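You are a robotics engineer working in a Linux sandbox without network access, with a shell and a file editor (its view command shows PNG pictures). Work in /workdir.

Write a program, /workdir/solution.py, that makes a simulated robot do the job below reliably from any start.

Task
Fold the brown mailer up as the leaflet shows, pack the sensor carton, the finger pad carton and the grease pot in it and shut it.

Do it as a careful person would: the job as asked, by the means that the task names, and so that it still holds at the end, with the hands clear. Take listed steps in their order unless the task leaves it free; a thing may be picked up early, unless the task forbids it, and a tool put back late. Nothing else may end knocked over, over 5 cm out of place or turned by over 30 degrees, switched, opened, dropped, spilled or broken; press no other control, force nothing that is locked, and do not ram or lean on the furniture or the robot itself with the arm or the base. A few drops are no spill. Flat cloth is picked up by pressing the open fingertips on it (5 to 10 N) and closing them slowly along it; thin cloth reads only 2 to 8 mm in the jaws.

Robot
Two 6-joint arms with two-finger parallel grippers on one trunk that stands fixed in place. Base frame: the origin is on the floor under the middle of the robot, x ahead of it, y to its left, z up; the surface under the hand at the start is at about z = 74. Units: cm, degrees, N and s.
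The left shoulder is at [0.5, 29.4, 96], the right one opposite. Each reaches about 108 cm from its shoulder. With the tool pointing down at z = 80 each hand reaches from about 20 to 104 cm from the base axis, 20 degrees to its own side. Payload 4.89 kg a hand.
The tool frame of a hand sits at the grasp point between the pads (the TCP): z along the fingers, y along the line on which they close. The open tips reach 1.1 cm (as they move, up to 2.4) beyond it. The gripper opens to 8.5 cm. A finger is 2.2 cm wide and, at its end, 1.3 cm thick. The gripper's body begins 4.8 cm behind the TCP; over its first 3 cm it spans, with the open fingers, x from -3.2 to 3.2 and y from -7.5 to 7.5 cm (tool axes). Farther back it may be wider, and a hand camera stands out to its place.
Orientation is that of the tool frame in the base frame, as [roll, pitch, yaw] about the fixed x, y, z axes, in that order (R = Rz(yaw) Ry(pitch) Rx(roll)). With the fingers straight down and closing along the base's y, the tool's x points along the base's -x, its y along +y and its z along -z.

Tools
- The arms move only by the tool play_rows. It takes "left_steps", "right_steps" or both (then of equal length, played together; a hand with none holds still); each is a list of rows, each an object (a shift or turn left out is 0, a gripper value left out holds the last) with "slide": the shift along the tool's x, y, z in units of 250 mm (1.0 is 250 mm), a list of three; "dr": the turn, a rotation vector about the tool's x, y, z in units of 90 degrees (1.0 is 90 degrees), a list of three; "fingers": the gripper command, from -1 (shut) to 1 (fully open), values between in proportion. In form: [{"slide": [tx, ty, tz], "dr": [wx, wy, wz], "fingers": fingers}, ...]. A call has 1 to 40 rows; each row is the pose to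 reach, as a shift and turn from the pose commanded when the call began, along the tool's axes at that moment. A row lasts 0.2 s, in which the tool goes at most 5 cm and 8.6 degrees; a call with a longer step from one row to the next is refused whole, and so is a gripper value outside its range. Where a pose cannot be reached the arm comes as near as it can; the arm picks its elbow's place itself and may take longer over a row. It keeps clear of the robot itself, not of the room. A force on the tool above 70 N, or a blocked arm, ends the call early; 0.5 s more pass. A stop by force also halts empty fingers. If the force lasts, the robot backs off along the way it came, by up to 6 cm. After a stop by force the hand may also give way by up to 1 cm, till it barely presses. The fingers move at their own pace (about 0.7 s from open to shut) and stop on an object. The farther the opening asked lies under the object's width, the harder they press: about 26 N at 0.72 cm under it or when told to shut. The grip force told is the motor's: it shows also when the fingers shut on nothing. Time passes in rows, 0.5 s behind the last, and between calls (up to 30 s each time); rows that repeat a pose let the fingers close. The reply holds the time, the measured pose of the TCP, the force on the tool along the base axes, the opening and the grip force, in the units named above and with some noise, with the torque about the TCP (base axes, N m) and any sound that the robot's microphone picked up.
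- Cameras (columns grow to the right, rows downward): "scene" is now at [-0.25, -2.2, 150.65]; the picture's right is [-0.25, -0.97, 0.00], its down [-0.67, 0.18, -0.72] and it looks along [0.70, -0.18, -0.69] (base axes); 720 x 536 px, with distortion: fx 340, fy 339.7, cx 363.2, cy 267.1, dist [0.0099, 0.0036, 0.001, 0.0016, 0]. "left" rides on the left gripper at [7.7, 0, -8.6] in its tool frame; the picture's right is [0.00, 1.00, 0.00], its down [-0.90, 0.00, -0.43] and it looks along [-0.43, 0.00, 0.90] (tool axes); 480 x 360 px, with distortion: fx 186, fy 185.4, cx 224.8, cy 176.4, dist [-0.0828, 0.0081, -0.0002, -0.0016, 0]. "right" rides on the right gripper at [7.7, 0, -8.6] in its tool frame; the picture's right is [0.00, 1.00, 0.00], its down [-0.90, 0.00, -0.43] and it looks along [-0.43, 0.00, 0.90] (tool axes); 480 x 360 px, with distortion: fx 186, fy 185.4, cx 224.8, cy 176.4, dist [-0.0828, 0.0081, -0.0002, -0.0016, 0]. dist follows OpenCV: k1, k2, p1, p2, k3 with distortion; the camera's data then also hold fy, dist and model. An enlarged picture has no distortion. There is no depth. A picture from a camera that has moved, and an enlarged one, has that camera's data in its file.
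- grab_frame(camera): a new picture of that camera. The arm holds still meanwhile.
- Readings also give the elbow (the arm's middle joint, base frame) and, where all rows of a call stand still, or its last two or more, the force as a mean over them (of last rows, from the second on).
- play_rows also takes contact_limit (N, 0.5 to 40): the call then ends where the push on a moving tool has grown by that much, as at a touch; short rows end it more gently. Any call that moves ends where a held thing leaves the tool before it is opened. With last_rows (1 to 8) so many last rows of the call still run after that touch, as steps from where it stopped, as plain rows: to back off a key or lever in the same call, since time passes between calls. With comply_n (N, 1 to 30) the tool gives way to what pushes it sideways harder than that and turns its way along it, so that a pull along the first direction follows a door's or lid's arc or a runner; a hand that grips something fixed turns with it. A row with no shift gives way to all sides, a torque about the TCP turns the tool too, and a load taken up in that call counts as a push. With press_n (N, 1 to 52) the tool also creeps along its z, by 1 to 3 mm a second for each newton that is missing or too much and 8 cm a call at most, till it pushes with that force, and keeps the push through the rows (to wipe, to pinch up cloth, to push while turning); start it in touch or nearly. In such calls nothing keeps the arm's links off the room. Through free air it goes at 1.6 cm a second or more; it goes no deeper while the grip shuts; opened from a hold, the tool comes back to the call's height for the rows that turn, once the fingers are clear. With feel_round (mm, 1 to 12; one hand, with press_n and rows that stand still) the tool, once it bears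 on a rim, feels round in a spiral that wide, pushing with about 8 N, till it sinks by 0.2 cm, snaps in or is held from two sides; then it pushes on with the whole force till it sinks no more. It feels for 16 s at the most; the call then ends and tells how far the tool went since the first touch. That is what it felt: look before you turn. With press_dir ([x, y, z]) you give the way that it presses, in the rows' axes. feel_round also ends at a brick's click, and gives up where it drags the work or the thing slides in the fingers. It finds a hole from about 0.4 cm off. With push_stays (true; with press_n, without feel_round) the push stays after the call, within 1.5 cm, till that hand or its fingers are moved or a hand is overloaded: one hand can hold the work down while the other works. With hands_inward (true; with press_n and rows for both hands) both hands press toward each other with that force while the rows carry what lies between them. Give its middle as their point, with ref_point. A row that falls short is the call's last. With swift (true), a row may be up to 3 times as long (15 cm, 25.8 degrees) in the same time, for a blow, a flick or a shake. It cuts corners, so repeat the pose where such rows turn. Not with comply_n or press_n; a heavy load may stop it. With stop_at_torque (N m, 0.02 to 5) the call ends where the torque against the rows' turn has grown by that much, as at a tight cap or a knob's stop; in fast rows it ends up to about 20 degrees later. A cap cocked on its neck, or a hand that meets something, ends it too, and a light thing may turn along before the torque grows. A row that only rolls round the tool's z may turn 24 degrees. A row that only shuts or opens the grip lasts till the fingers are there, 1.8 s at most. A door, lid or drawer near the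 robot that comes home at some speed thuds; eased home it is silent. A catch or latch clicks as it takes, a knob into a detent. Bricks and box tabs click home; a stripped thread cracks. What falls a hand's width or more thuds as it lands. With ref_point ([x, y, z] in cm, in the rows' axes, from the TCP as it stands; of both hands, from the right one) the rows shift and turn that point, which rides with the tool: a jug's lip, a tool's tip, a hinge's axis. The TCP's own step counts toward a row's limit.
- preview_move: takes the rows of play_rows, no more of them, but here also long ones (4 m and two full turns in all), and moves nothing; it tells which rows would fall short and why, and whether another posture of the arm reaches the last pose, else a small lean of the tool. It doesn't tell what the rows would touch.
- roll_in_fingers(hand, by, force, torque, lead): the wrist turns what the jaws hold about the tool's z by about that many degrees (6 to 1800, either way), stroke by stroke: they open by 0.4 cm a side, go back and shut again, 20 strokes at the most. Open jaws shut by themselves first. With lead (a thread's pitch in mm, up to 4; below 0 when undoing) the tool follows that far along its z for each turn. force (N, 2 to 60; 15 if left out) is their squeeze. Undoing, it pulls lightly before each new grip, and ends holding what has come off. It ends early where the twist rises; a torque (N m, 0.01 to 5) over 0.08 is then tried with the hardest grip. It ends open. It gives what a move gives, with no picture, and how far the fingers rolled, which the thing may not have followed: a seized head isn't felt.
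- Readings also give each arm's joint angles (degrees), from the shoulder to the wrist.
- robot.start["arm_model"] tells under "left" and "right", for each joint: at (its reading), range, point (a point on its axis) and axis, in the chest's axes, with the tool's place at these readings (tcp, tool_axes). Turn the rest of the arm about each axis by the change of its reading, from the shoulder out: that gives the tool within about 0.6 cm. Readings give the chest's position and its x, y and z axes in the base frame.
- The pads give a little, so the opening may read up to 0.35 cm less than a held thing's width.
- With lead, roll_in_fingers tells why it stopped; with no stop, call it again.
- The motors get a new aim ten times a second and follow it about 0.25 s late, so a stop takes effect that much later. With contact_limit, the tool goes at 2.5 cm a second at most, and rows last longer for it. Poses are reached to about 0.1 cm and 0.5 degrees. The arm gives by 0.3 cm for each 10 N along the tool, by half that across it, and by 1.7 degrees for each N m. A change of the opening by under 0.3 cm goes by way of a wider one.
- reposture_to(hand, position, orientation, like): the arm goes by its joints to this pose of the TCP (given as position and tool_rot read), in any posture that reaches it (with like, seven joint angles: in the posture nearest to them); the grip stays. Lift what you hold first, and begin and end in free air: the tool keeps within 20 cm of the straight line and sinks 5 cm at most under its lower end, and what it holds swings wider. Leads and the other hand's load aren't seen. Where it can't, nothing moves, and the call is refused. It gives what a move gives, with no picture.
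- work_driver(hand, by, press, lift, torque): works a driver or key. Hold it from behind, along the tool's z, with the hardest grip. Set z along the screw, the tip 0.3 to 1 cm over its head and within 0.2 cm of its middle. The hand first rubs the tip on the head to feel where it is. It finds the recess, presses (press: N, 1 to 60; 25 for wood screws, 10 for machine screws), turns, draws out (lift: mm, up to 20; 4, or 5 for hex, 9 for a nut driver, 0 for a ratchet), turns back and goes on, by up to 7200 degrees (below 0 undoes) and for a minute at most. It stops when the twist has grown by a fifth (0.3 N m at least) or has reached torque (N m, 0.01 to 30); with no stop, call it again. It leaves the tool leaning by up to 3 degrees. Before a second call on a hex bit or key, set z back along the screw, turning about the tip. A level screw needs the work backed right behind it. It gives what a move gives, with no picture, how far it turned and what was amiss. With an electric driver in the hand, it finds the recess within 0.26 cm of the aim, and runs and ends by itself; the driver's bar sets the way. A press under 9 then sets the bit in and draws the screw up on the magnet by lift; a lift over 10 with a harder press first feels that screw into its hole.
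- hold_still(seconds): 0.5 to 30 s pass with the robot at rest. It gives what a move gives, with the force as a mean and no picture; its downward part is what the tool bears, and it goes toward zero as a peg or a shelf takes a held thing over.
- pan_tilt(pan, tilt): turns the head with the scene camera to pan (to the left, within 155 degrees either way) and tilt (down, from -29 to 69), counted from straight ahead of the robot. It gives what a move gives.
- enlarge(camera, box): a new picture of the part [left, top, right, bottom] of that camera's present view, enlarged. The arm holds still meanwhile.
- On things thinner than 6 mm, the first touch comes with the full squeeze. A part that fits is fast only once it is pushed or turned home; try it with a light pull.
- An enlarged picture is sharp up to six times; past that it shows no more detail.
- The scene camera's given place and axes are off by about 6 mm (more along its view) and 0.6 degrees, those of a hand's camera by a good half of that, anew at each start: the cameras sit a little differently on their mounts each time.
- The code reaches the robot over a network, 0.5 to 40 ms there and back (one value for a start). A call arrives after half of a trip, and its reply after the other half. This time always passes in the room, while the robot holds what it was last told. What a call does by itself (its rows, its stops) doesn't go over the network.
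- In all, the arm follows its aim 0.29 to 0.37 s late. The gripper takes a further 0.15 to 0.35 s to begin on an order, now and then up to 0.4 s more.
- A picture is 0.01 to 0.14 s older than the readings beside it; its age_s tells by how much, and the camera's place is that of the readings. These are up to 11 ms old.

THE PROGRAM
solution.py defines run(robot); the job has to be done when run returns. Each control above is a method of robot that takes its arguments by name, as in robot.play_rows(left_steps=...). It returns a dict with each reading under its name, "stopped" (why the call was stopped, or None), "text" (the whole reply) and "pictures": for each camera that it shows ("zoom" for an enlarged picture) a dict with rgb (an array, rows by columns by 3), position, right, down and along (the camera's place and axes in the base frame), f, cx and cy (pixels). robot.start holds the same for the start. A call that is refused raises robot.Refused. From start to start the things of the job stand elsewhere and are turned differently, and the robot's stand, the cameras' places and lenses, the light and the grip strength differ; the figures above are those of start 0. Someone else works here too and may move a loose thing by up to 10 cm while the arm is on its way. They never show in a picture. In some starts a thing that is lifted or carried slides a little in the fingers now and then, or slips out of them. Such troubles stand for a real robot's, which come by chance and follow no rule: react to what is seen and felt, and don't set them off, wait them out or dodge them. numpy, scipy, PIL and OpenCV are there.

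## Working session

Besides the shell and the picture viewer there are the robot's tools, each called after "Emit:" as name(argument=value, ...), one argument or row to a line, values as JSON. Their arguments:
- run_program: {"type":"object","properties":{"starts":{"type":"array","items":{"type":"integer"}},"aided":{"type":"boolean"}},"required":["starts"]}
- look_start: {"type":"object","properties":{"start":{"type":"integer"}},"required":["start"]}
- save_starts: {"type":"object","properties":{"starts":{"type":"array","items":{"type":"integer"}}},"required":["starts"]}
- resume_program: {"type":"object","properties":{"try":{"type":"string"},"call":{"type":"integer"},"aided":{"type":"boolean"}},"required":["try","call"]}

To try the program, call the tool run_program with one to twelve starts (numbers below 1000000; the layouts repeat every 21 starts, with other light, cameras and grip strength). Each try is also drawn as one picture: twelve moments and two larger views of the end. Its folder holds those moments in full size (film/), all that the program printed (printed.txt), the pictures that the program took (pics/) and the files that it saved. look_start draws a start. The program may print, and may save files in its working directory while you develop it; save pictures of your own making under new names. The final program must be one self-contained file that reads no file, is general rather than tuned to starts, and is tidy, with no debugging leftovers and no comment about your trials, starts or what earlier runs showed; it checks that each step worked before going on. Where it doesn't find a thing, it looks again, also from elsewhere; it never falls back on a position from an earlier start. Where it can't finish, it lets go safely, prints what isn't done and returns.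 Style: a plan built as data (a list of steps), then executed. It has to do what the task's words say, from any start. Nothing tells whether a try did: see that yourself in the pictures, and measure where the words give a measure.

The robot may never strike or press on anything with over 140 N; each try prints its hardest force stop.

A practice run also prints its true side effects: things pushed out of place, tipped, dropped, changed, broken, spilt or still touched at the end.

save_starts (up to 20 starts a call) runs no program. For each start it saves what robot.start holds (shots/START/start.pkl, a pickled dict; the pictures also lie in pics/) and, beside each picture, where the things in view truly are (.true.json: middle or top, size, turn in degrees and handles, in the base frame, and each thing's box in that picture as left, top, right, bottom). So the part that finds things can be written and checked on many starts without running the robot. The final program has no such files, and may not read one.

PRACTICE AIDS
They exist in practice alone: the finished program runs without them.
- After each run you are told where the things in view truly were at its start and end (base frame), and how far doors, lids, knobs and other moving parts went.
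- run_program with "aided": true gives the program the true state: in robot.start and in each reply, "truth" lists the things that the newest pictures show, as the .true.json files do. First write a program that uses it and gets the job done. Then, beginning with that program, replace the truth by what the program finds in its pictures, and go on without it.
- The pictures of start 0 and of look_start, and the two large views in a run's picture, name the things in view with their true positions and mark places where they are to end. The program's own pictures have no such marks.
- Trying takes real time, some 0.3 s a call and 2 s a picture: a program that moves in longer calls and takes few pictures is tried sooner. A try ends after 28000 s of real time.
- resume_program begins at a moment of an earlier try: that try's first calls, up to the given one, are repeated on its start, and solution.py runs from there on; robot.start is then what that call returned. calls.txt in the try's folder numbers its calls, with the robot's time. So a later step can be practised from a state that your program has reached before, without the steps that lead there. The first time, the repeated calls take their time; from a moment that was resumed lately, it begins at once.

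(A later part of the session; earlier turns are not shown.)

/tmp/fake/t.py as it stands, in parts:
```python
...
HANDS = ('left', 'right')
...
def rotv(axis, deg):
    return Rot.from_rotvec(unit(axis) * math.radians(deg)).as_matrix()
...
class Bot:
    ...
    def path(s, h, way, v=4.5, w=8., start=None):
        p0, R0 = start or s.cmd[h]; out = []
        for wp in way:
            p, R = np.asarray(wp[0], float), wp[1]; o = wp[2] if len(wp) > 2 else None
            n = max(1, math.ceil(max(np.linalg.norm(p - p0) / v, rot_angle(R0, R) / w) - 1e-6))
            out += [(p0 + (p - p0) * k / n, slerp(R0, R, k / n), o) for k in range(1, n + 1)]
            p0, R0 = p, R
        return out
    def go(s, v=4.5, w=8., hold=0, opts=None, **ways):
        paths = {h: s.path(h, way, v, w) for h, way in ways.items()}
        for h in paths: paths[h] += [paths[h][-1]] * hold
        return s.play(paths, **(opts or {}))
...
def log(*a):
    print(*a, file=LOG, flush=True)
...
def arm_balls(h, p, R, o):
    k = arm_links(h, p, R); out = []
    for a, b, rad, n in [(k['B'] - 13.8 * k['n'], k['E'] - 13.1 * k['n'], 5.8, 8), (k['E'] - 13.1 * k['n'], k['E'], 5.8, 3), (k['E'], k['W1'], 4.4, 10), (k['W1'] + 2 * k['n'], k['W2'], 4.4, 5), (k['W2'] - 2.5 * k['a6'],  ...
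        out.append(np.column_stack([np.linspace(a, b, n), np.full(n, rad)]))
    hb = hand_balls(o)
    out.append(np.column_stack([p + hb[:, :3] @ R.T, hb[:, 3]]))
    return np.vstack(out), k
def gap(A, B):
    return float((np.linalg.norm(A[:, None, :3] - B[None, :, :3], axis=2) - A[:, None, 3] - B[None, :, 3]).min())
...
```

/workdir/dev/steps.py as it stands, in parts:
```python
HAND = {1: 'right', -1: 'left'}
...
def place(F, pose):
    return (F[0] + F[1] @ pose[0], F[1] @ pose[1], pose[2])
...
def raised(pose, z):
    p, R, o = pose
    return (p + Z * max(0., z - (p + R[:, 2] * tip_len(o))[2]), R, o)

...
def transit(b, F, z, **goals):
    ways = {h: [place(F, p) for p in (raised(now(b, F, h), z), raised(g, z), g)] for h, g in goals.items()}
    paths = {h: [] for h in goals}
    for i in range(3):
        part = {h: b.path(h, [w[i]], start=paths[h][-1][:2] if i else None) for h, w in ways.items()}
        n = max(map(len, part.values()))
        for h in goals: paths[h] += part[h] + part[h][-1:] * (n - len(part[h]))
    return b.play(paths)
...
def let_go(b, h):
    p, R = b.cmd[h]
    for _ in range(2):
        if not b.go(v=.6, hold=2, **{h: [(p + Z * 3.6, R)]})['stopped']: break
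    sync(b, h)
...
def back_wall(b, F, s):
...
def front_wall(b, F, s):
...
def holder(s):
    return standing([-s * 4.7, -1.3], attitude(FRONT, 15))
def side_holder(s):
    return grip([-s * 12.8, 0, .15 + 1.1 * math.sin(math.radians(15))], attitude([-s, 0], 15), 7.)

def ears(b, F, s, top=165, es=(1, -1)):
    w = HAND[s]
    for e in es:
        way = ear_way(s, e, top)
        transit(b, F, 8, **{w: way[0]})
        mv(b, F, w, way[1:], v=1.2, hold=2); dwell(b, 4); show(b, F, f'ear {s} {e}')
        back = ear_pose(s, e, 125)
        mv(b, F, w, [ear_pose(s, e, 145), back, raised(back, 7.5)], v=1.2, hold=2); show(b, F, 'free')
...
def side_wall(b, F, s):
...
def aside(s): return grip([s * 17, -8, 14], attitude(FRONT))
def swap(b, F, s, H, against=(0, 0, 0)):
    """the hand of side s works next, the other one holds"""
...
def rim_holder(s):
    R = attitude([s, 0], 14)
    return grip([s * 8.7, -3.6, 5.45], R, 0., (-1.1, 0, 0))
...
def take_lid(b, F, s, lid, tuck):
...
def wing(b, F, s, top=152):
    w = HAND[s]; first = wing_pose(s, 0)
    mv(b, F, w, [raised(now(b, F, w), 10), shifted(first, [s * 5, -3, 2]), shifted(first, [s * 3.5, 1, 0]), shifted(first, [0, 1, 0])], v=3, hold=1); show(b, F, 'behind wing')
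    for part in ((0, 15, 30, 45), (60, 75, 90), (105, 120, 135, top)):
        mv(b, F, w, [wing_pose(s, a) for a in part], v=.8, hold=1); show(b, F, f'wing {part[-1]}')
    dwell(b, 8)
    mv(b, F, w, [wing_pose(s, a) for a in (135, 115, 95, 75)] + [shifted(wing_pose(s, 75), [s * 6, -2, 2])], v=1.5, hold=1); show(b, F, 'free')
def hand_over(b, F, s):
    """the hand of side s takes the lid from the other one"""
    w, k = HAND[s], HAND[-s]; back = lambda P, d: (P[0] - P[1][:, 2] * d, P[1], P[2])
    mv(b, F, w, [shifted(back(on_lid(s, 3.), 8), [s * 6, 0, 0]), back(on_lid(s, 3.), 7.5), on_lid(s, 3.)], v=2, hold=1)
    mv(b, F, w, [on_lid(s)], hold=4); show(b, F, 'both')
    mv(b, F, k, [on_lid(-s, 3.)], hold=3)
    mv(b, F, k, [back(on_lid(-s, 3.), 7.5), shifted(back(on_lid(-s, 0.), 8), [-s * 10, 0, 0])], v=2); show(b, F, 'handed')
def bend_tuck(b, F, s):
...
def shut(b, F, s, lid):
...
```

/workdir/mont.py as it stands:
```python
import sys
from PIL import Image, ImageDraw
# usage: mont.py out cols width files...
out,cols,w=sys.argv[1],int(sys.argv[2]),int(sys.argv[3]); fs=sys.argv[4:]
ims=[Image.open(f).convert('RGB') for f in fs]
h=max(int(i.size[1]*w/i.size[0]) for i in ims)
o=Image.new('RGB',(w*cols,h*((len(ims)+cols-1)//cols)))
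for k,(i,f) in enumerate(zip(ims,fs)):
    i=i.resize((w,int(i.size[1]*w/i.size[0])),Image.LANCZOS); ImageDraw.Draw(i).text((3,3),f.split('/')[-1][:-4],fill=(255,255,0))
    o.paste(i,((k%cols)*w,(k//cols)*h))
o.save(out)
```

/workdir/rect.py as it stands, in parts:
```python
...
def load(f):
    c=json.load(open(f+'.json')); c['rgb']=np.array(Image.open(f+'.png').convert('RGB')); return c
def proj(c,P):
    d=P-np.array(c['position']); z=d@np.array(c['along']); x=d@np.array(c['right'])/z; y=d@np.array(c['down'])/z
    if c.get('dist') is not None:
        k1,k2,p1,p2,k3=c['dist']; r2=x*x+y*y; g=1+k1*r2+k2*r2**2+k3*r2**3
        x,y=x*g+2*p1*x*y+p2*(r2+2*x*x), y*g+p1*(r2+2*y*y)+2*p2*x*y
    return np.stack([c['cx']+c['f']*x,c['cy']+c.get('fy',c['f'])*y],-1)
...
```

View /workdir/v.png

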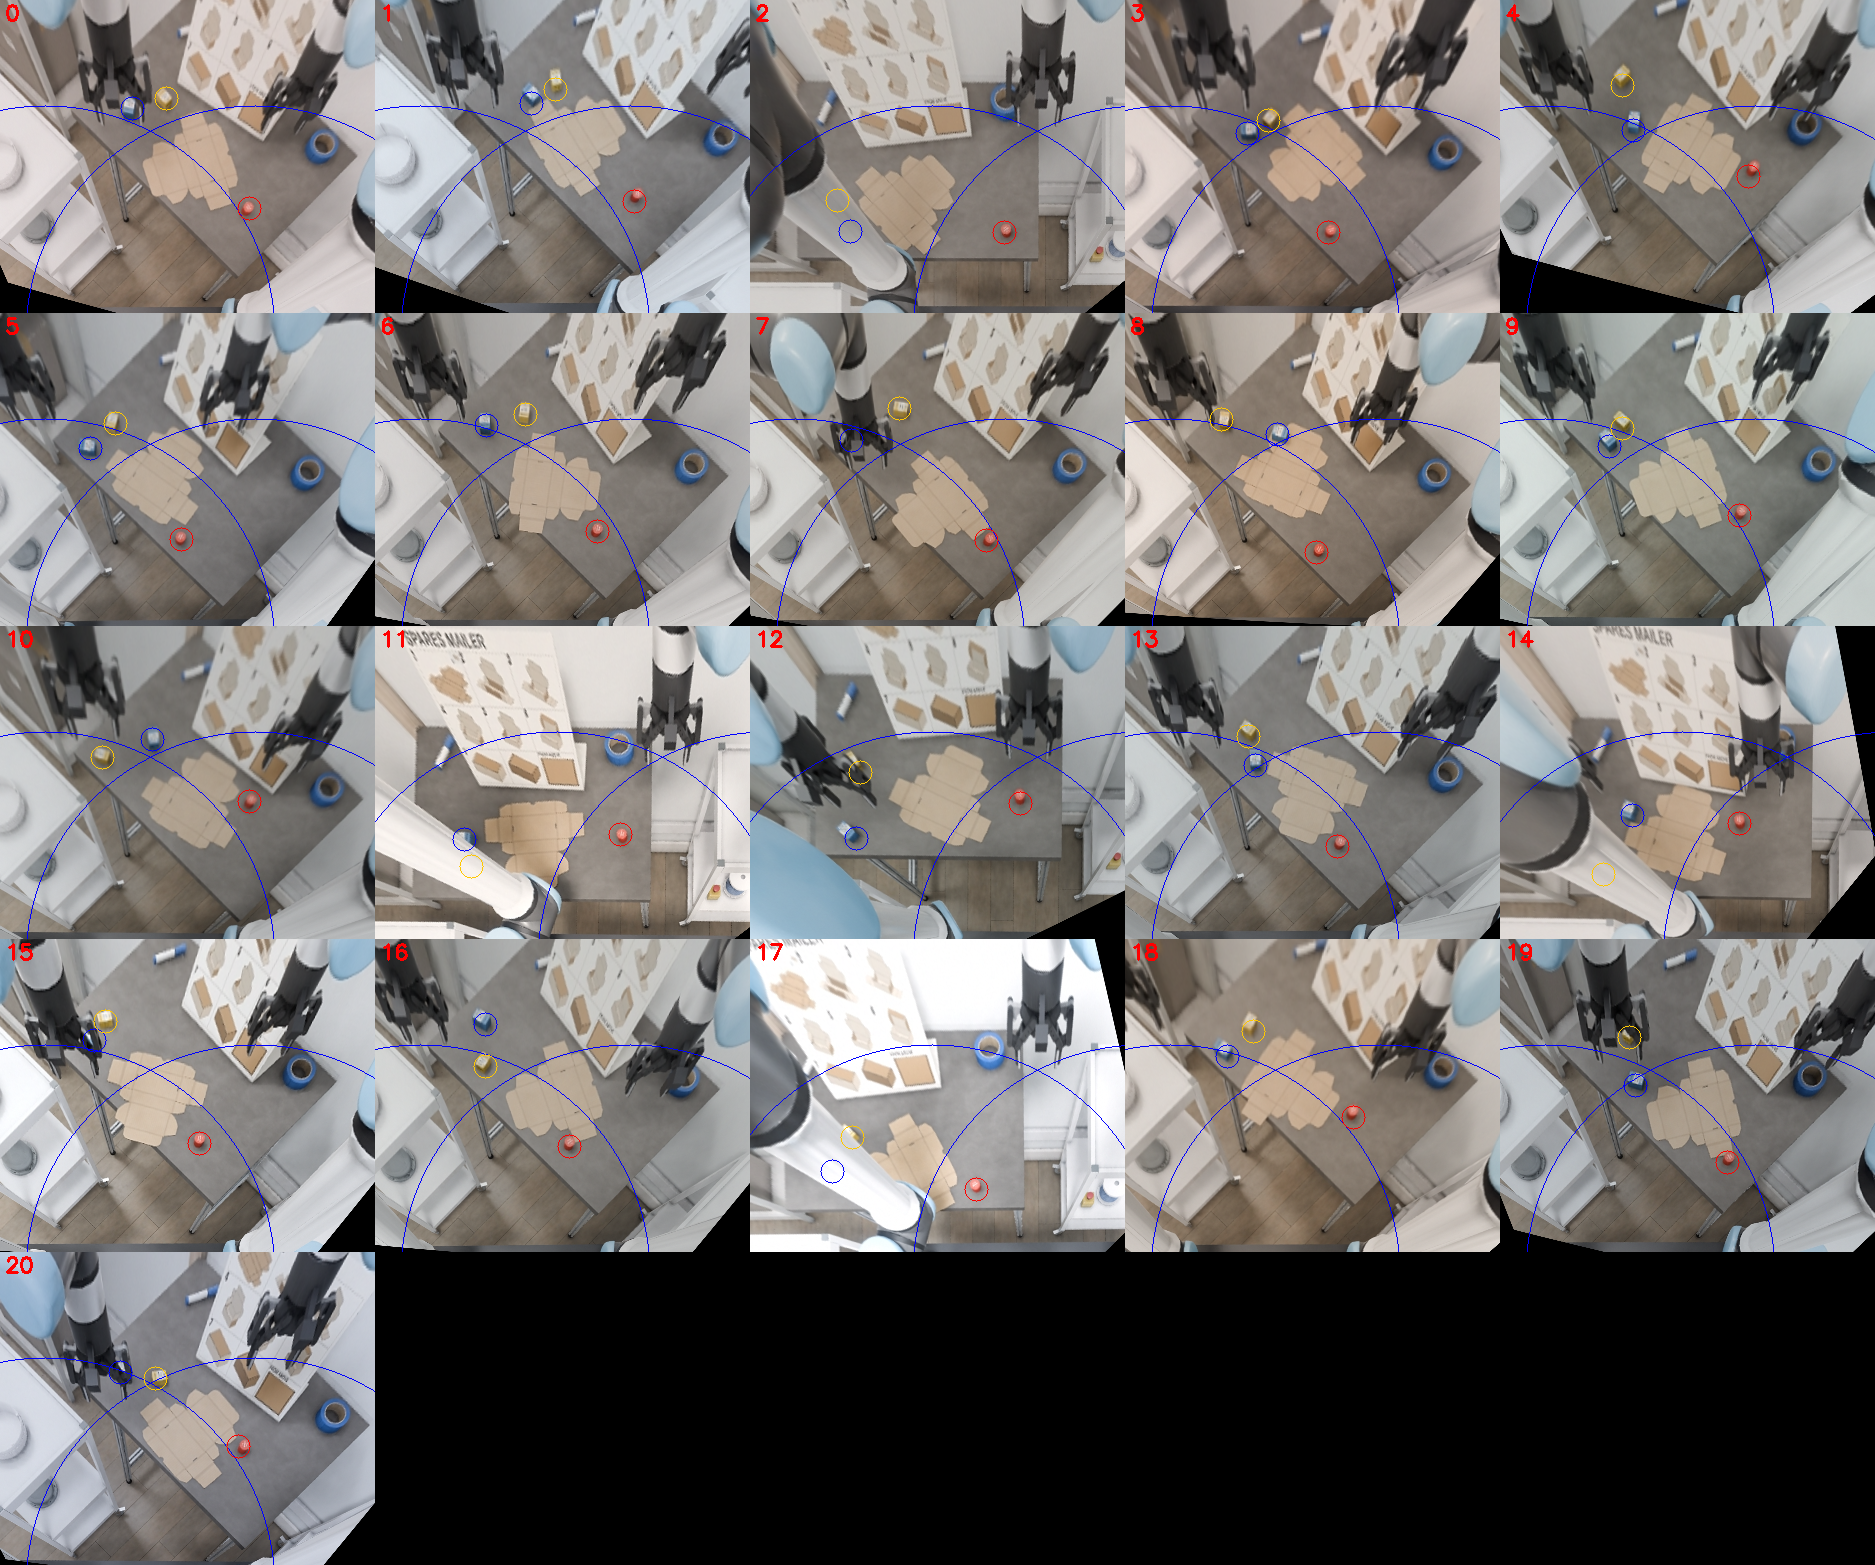

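Emit:
save_starts(
  starts=[21,23,25,27,28,29,32,33,35,38,44,53,54,56,59,60,61,62,65,74],
)

```text
shots/21: start.pkl, pics/000_scene.true.json, pics/000_right.true.json, pics/000_left.true.json
shots/23: start.pkl, pics/000_scene.true.json, pics/000_right.true.json, pics/000_left.true.json
shots/25: start.pkl, pics/000_scene.true.json, pics/000_right.true.json, pics/000_left.true.json
shots/27: start.pkl, pics/000_scene.true.json, pics/000_right.true.json, pics/000_left.true.json
shots/28: start.pkl, pics/000_scene.true.json, pics/000_right.true.json, pics/000_left.true.json
shots/29: start.pkl, pics/000_scene.true.json, pics/000_right.true.json, pics/000_left.true.json
shots/32: start.pkl, pics/000_scene.true.json, pics/000_right.true.json, pics/000_left.true.json
shots/33: start.pkl, pics/000_scene.true.json, pics/000_right.true.json, pics/000_left.true.json
shots/35: start.pkl, pics/000_scene.true.json, pics/000_right.true.json, pics/000_left.true.json
shots/38: start.pkl, pics/000_scene.true.json, pics/000_right.true.json, pics/000_left.true.json
shots/44: start.pkl, pics/000_scene.true.json, pics/000_right.true.json, pics/000_left.true.json
shots/53: start.pkl, pics/000_scene.true.json, pics/000_right.true.json, pics/000_left.true.json
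shots/54: start.pkl, pics/000_scene.true.json, pics/000_right.true.json, pics/000_left.true.json
shots/56: start.pkl, pics/000_scene.true.json, pics/000_right.true.json, pics/000_left.true.json
shots/59: start.pkl, pics/000_scene.true.json, pics/000_right.true.json, pics/000_left.true.json
shots/60: start.pkl, pics/000_scene.true.json, pics/000_right.true.json, pics/000_left.true.json
shots/61: start.pkl, pics/000_scene.true.json, pics/000_right.true.json, pics/000_left.true.json
shots/62: start.pkl, pics/000_scene.true.json, pics/000_right.true.json, pics/000_left.true.json
shots/65: start.pkl, pics/000_scene.true.json, pics/000_right.true.json, pics/000_left.true.json
shots/74: start.pkl, pics/000_scene.true.json, pics/000_right.true.json, pics/000_left.true.json
```

```bash
cd /workdir && cat > dev/v1.py <<'E'
import pickle,glob,json,os
def truth(s):
    T={}
    for f in glob.glob(f'/workdir/shots/{s}/pics/*.true.json'):
        for t in json.load(open(f))['things']: T[t['name']]=t
    return T
import sys; sys.path.insert(0,'/workdir'); from rect import load,proj
for s in sorted(map(int,os.listdir('/workdir/shots'))):
    T=truth(s); m=T['brown mailer']; st_=pickle.load(open(f'/workdir/shots/{s}/start.pkl','rb')); out=f'{s:2d} z={m["centre"][2]} L{np.round(st_["left_position"])} R{np.round(st_["right_position"])}'
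    c=load(f'/workdir/shots/{s}/pics/000_scene'); M=rotv(Z,m['yaw'])
    def col(uv):
        q=proj(c,np.array([[*p,0] for p in uv])@M.T+m['centre']).round().astype(int); q=q[(q[:,0]>=0)&(q[:,0]<720)&(q[:,1]>=0)&(q[:,1]<536)]
        r,g,b=np.median(c['rgb'][q[:,1],q[:,0]],0)+1.
        return f' {g:3.0f} {np.log(r/b):5.2f} {np.log(g/np.sqrt(r*b)):5.2f}'
    out+=' card'+col([(u,v) for u in range(-6,7,2) for v in range(-6,20,2)])+' table'+col([(25*np.cos(a),5+25*np.sin(a)) for a in np.arange(0,6.28,.1)])
    print(out)
print({k:(v if k!='rgb' else v.shape) for k,v in st_['pictures']['left'].items()}); print([k for k in st_])
E
./dt dev/v1.py | sed 's/\. / /g; s/\.\]/]/g'
```

```text
 0 z=74.1 L[ 56   6 106] R[ 61 -37 100] card 175  0.26 -0.01 table 123  0.17 -0.02
 1 z=74.1 L[ 59  11 105] R[ 61 -51 105] card 179  0.16  0.01 table 127  0.01 -0.01
 2 z=74.1 L[ 16  80 105] R[ 56   3 104] card 153  0.28  0.01 table 127  0.10 -0.01
 3 z=74.1 L[ 55  11 108] R[ 57 -28 106] card 167  0.33 -0.00 table 115  0.17 -0.01
 4 z=74.1 L[ 62  20 101] R[ 62 -37 100] card 165  0.25  0.02 table 113  0.11  0.00
 5 z=74.1 L[ 64  29 102] R[ 64 -20  99] card 171  0.20  0.01 table 122  0.02 -0.00
 6 z=74.1 L[ 65  20 101] R[ 61 -32 106] card 169  0.23  0.01 table 122  0.10  0.00
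 7 z=74.1 L[55  9 98] R[ 69 -40  99] card 168  0.27  0.02 table 113  0.19 -0.00
 8 z=74.1 L[ 56  21 107] R[ 63 -26  98] card 175  0.33  0.01 table 122  0.22  0.01
 9 z=74.1 L[ 59  19 104] R[ 71 -33  99] card 177  0.18  0.04 table 128  0.03  0.03
10 z=74.1 L[ 55  12 108] R[ 57 -36 100] card 160  0.20  0.01 table 112  0.09  0.00
11 z=74.1 L[ 35  90 106] R[ 56   1 102] card 162  0.36  0.02 table 143  0.13  0.00
12 z=74.1 L[ 44  48 101] R[ 56   4 102] card 172  0.22  0.02 table 115  0.05  0.01
13 z=74.1 L[ 59  19 102] R[ 51 -34 106] card 166  0.18  0.02 table 117  0.05  0.01
14 z=74.1 L[50 58 98] R[ 47   9 102] card 161  0.32  0.02 table 123  0.22 -0.04
15 z=74.1 L[ 53  18 104] R[ 64 -32  99] card 194  0.20  0.01 table 146  0.06 -0.00
16 z=74.1 L[ 67  25 100] R[ 52 -32 101] card 172  0.20  0.02 table 129  0.06  0.01
17 z=74.1 L[ 31  78 108] R[ 56   2 101] card 197  0.22  0.02 table 165  0.02 -0.01
18 z=74.1 L[71 35 99] R[ 58 -33  99] card 174  0.30  0.01 table 127  0.21  0.00
19 z=74.1 L[ 56   7 105] R[ 56 -42 102] card 157  0.20  0.01 table 102  0.09  0.01
20 z=74.1 L[ 55  12 101] R[ 58 -27 105] card 178  0.14 -0.00 table 121 -0.02 -0.02
21 z=74.1 L[ 56   7 107] R[ 56 -35 100] card 156  0.23  0.02 table  98  0.06  0.00
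23 z=74.1 L[ 35  89 106] R[55  9 97] card 164  0.32  0.00 table 129  0.15 -0.00
25 z=74.1 L[66 24 99] R[ 62 -36 102] card 179  0.24  0.02 table 133  0.10  0.02
27 z=74.1 L[ 62  18 103] R[ 66 -39 100] card 169  0.26  0.01 table 115  0.12 -0.01
28 z=74.1 L[ 54  14 108] R[ 58 -30 100] card 186  0.10  0.00 table 137  0.02 -0.00
29 z=74.1 L[ 53  18 104] R[ 63 -20 104] card 181  0.13  0.02 table 134 -0.04  0.01
32 z=74.1 L[ 36  48 105] R[47  5 98] card 168  0.24  0.02 table 124  0.10  0.01
33 z=74.1 L[ 34  50 106] R[ 56   6 104] card 160  0.29 -0.00 table 105  0.19 -0.01
35 z=74.1 L[ 43  53 105] R[ 56   2 104] card 160  0.16  0.00 table 132 -0.15  0.07
38 z=74.1 L[ 42  49 104] R[ 56   2 105] card 147  0.33  0.03 table 109  0.11  0.03
44 z=74.1 L[ 31  79 103] R[47  4 99] card 170  0.18  0.01 table 144 -0.01 -0.01
53 z=74.1 L[ 41  52 103] R[ 47   7 106] card 186 -0.01  0.04 table 161 -0.23  0.17
54 z=74.1 L[ 44  68 101] R[61  1 98] card 185  0.24  0.03 table 130  0.08  0.02
56 z=74.1 L[ 51  55 100] R[47  5 98] card 160  0.27  0.02 table 119  0.14 -0.03
59 z=74.1 L[ 38  51 102] R[ 47   6 106] card 154  0.24  0.00 table 114  0.08  0.02
60 z=74.1 L[65 33 99] R[ 66 -35 102] card 167  0.24  0.02 table 115  0.11 -0.00
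61 z=74.1 L[ 55  11 104] R[ 65 -38 105] card 145  0.39  0.01 table  88  0.23 -0.02
62 z=74.1 L[ 54  16 105] R[ 61 -34 100] card 165  0.23  0.03 table 109  0.12  0.03
65 z=74.1 L[ 32  79 103] R[ 46   9 103] card 148  0.31  0.03 table 120  0.11  0.01
74 z=74.1 L[ 35  90 107] R[56  2 98] card 137  0.20  0.04 table 118 -0.09  0.01
{'position': array([ 27.35,  89.53, 115.8 ]), 'right': array([-1.6e-03,  1.0e+00,  1.0e-04]), 'down': array([0.9024, 0.0014, 0.431 ]), 'along': array([ 4.310e-01,  7.000e-04, -9.024e-01]), 'f': 186.0, 'cx': 224.8, 'cy': 176.4, 'fy': 185.4, 'dist': array([-0.0828,  0.0081, -0.0002, -0.0016,  0    ]), 'model': 'radial', 'age_s': 0.017, 'rgb': (360, 480, 3)}
['stopped', 'text', 't', 'left_position', 'left_tool_rot', 'left_wrist_force', 'left_moment', 'left_opening', 'left_finger_force', 'left_joint angles', 'left_elbow', 'right_position', 'right_tool_rot', 'right_wrist_force', 'right_moment', 'right_opening', 'right_finger_force', 'right_joint angles', 'right_elbow', 'chest position', 'chest axes', 'head pan, tilt', 'pictures', 'arm_model']
```

```bash
cd /workdir && python3 - <<'E'
import glob,json
for s in (0,21,2,23,44,65,11,32,53,74,7,28):
    T={}
    for f in glob.glob(f'/workdir/shots/{s}/pics/*.true.json'):
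        for t in json.load(open(f))['things']: T[t['name']]=t
    print(s,T['brown mailer']['centre'],T['brown mailer']['yaw'],[T[k]['centre'][:2] for k in ('sensor carton','finger pad carton','grease pot') if k in T])
E
python3 mont.py m0.png 3 620 shots/{53,28,61}/pics/000_scene.png shots/{53,28,61}/pics/000_left.png
```

```text
0 [76.9, -23.4, 74.1] 18.0 [[96.7, 7.2], [100.7, -6.7], [56.5, -39.6]]
21 [76.9, -23.4, 74.1] 18.0 [[96.7, 7.2], [100.7, -6.7], [56.5, -39.6]]
2 [55.7, 56.0, 74.1] -136.0 [[47.3, 74.8], [59.7, 80.1], [47.0, 13.1]]
23 [55.7, 56.0, 74.1] -136.0 [[47.3, 74.8], [59.7, 80.1], [47.0, 13.1]]
44 [55.7, 56.0, 74.1] -136.0 [[47.3, 74.8], [59.7, 80.1], [47.0, 13.1]]
65 [55.7, 56.0, 74.1] -136.0 [[47.3, 74.8], [59.7, 80.1], [47.0, 13.1]]
11 [60.6, 52.3, 74.1] 95.0 [[54.8, 79.3], [44.0, 76.5], [56.7, 16.8]]
32 [60.6, 52.3, 74.1] 95.0 [[54.8, 79.3], [44.1, 76.5], [56.7, 16.7]]
53 [60.6, 52.3, 74.1] 95.0 [[54.8, 79.3], [44.1, 76.5], [56.7, 16.7]]
74 [60.6, 52.3, 74.1] 95.0 [[54.8, 79.3], [44.0, 76.5], [56.7, 16.8]]
7 [67.8, -19.6, 74.1] 39.0 [[88.9, 19.5], [101.7, 0.3], [49.0, -34.5]]
28 [67.8, -19.6, 74.1] 39.0 [[88.9, 19.5], [101.7, 0.3], [49.0, -34.5]]
```

View /workdir/m0.png

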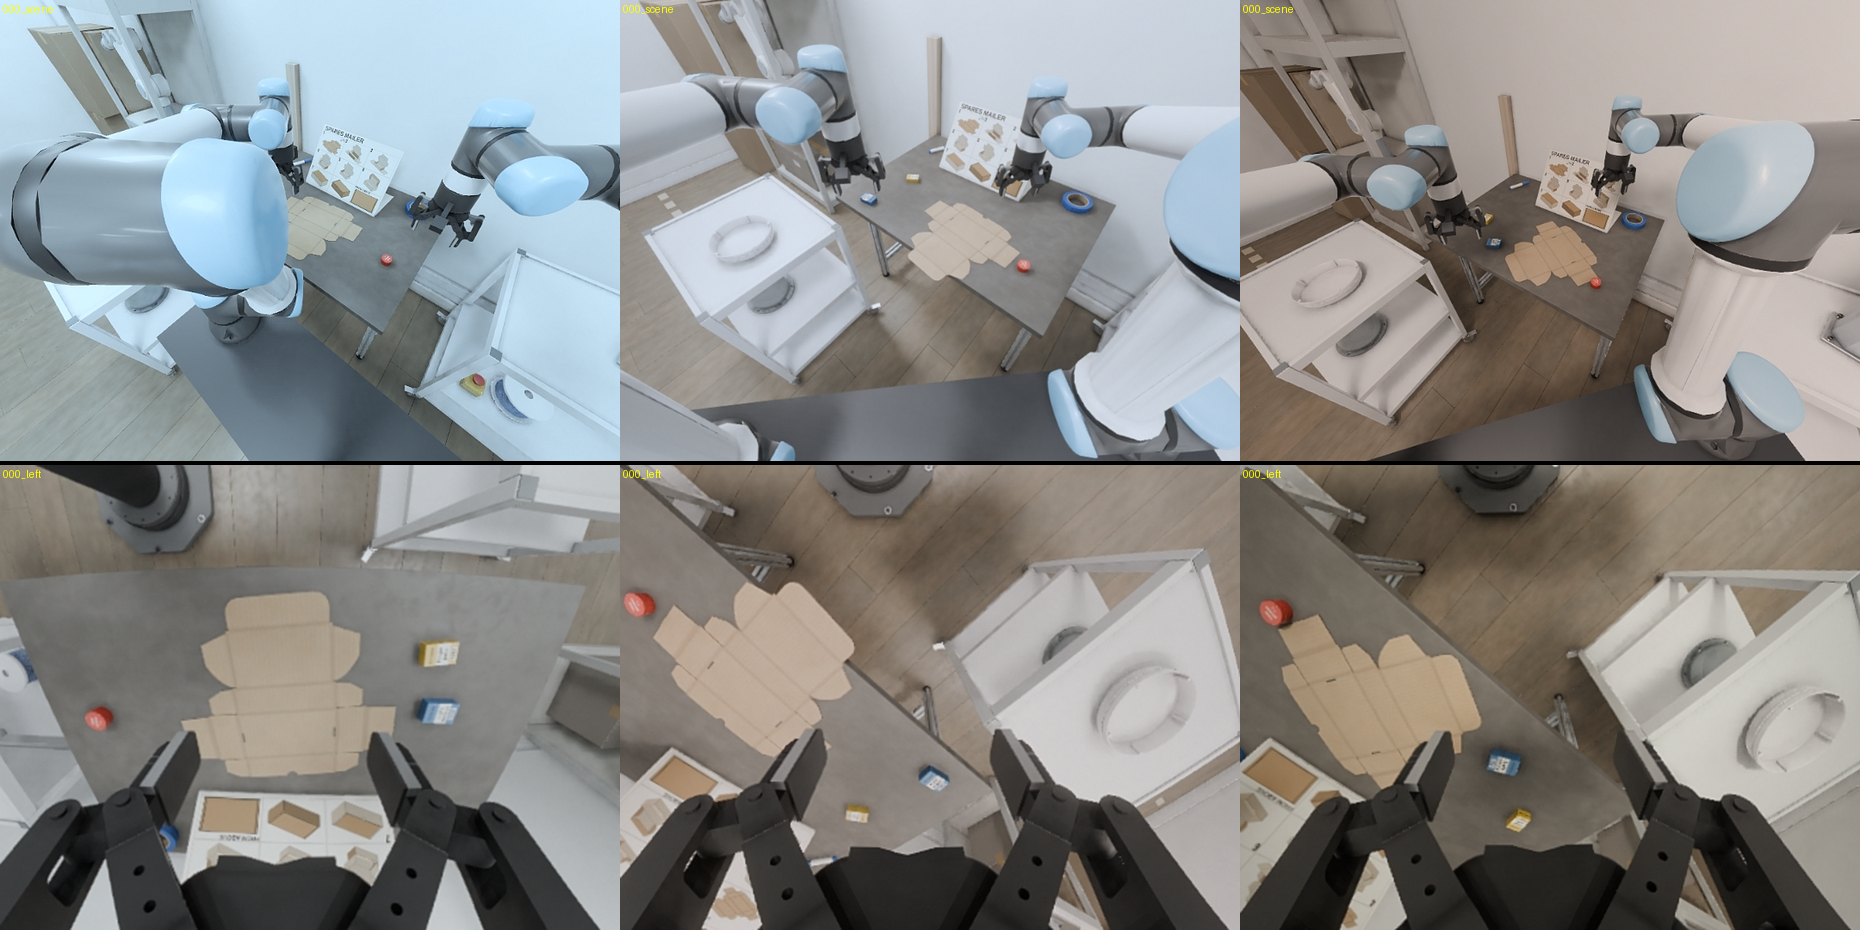

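```bash
cd /workdir && python3 - <<'E'
import pickle,os,numpy as np
C=[];A=[]
for s in os.listdir('shots'):
    d=pickle.load(open(f'shots/{s}/start.pkl','rb')); C.append(list(d['chest position'])+list(np.ravel(d['chest axes'])[:2])+list(d['head pan, tilt'])+list(d['pictures']['scene']['position'])+[d['pictures']['scene']['f'],d['pictures']['left']['f']])
C=np.array(C); print(C.min(0).round(3),C.max(0).round(3),sep='\n')
print([ (j['at'],j['range']) for j in d['arm_model']['left']['joints']] if 'joints' in d['arm_model']['left'] else d['arm_model']['left'])
E
cat > dev/t6.py <<'E'
import pickle
class Rec(Bot):
    def __init__(s):
        s.rows=[]; s.cmd={h:aside(k)[:2] for k,h in HAND.items()}; s.open={h:0. for h in HANDS}; s.r=s; s.tag=''
        s.last={'left_opening':0,'right_opening':0}
    def __getattr__(s,n): return lambda *a,**k: {}
    def note(s,r): return r
    def pose(s,h): return s.cmd[h]
    def force(s,h): return np.array([0,0,0.])
    def mailer(s): return (np.zeros(3),np.eye(3))
    def play(s,paths,**k):
        n=max(map(len,paths.values()))
        for i in range(n):
            for h,v in paths.items():
                p,R,o=v[min(i,len(v)-1)]; s.cmd[h]=(p,R)
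                if o is not None: s.open[h]=o
            s.rows.append((s.tag,{h:(*s.cmd[h],s.open[h]) for h in HANDS}))
        return {'stopped':None}
def show(*a): pass
def touch(b,h,*a,**k):
    p,R=b.cmd[h]; b.go(**{h:[(p-Z*1.3,R)]})
b=Rec(); F=b.mailer(); s=1; N,Fa=HAND[s],HAND[-s]
b.tag='back'; back_wall(b,F,s); b.tag='front'; front_wall(b,F,s); let_go(b,Fa)
b.tag='earsN'; swap(b,F,s,side_holder(s)); ears(b,F,s); transit(b,F,8,**{N:aside(s)})
b.tag='earsF'; swap(b,F,-s,side_holder(-s)); ears(b,F,-s); let_go(b,N)
b.tag='sideF'; swap(b,F,-s,holder(-s)); side_wall(b,F,-s); transit(b,F,9,**{Fa:aside(-s)})
b.tag='sideN'; swap(b,F,s,holder(s)); side_wall(b,F,s); let_go(b,Fa); transit(b,F,9,**{N:aside(s)}); transit(b,F,9,**{Fa:raised(rim_holder(-s),6.5)})
b.tag='lid'; take_lid(b,F,s,48,20); b.tag='wingF'; wing(b,F,-s); hand_over(b,F,-s); b.tag='wingN'; wing(b,F,s); hand_over(b,F,s); transit(b,F,9,**{Fa:raised(rim_holder(-s),6.5)})
b.tag='tuck'; bend_tuck(b,F,s); b.tag='shut'; shut(b,F,s,70)
rows=[r for i,r in enumerate(b.rows) if i==0 or any(np.linalg.norm(r[1][h][0]-b.rows[i-1][1][h][0])>.3 for h in HANDS)][::3]; print(len(rows))
def ev(x,y,yaw):
    G=(np.array([x,y,74.]),rotv(Z,yaw)); w=[(99,''),(0,''),(99,''),(99,''),(999,'')]
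    for tag,r in rows:
        B={}
        for h in HANDS:
            p,R,o=place(G,r[h]); B[h],k=arm_balls(h,p,R,o)
            w[0]=min(w[0],(k['spare'],tag+h[0])); w[1]=max(w[1],(abs(k['roll']),tag+h[0])); w[3]=min(w[3],(k['bend'],tag+h[0])); w[4]=min(w[4],(k['W2'][0],tag+h[0]))
        w[2]=min(w[2],(gap(B['left'],B['right']),tag))
    return ' '.join(f'{n} {a:.1f} {t}' for n,(a,t) in zip(('spare','roll','gap','bend','wx'),w))
for c in [(64,-16,-105),(64,-16,-120),(64,-16,-90),(68,-16,-105),(60,-24,-105),(60,-24,-120),(54,-26,-105),(50,-22,-90),(50,-28,-90),(50,-28,-105),(56,-26,-90),(60,-26,-90),(62,-26,-100),(45,-24,-90),(70,-8,-105),(60,0,-90)]: print(c,ev(*c))
E
time ./dt dev/t6.py
```

```text
[-2.000e-02 -1.000e-02  9.598e+01  1.000e+00 -0.000e+00 -1.860e+01
  3.720e+01 -3.280e+00 -2.900e+00  1.488e+02  2.673e+02  1.860e+02]
[3.0000e-02 2.0000e-02 9.6030e+01 1.0000e+00 0.0000e+00 4.9300e+01
 5.7100e+01 8.5000e-01 6.3300e+00 1.5169e+02 3.7300e+02 1.8600e+02]
{'at': [16.49, 7.71, 0.0, 91.5, 99.2, 90.0, 16.5], 'range': [[-170.0, 170.0], [-95.0, 112.0], [0.0, 0.0], [2.0, 164.0], [-66.0, 273.0], [-170.0, 170.0], [-175.0, 175.0]], 'point': [[6.0, 42.0, 0.0], [2.08, 28.77, 0.0], [2.08, 28.77, 0.0], [11.27, 39.71, 42.12], [48.37, 28.73, 35.84], [44.77, 16.55, 35.84], [54.35, 13.71, 25.84]], 'axis': [[0.0, 0.0, -1.0], [0.2839, 0.9589, 0.0], [0.0, 0.0, 0.0], [0.2839, 0.9589, 0.0], [-0.2839, -0.9589, 0.0], [0.9589, -0.2839, -0.0001], [0.0001, 0.0, 1.0]], 'slides': [False, False, False, False, False, False, False], 'tcp': [54.35, 13.71, 11.64], 'tool_axes': [[-1.0, -0.0002, 0.0001], [-0.0002, 1.0, 0.0], [-0.0001, 0.0, -1.0]]}
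389
(64, -16, -105) spare 5.0 frontr roll 141.8 earsNr gap 0.0 sideN bend 30.0 wingFl wx 36.9 earsNr
(64, -16, -120) spare 2.9 earsFl roll 160.8 earsNr gap 0.0 sideN bend 30.0 wingNr wx 35.4 earsNr
(64, -16, -90) spare 2.3 backr roll 151.0 earsFl gap 0.0 sideN bend 30.4 wingFl wx 39.3 earsNr
(68, -16, -105) spare 1.2 backr roll 140.5 earsNr gap 0.0 sideN bend 30.0 wingNr wx 40.9 earsNr
(60, -24, -105) spare 7.2 wingFl roll 139.9 earsFl gap 0.0 sideN bend 30.0 wingFl wx 33.0 earsNr
(60, -24, -120) spare 2.7 wingFl roll 152.9 earsNr gap 0.0 sideN bend 30.0 wingNr wx 31.2 earsNr
(54, -26, -105) spare 9.5 sideFl roll 144.7 earsFl gap 0.0 sideN bend 30.0 wingFl wx 27.1 earsNr
(50, -22, -90) spare 15.0 sideFl roll 163.3 earsFl gap 0.0 sideN bend 32.4 wingFl wx 25.3 earsNr
(50, -28, -90) spare 10.1 sideFl roll 166.3 earsFl gap -0.8 sideN bend 35.0 wingFl wx 25.7 earsNr
(50, -28, -105) spare 10.1 sideFl roll 148.4 earsFl gap 0.0 sideN bend 30.2 wingFl wx 23.4 earsNr
(56, -26, -90) spare 8.4 sideFl roll 161.5 earsFl gap -0.3 sideN bend 33.3 wingFl wx 31.4 earsNr
(60, -26, -90) spare 5.9 sideFl roll 159.1 earsFl gap -0.3 sideN bend 33.0 wingFl wx 35.4 earsNr
(62, -26, -100) spare 4.7 sideFl roll 146.0 earsFl gap 0.0 sideN bend 30.2 wingFl wx 35.9 earsNr
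(45, -24, -90) spare 16.0 sideFl roll 167.9 earsFl gap 0.0 sideN bend 33.8 wingFl wx 20.4 earsNr
(70, -8, -105) spare -2.6 backr roll 147.8 earsNr gap 0.0 sideN bend 30.0 wingNr wx 43.1 earsNr
(60, 0, -90) spare 0.1 backr roll 140.8 earsFl gap 0.0 sideN bend 30.0 wingNr wx 36.0 earsNr
real	0m6.136s
user	0m5.778s
sys	0m0.330s
```

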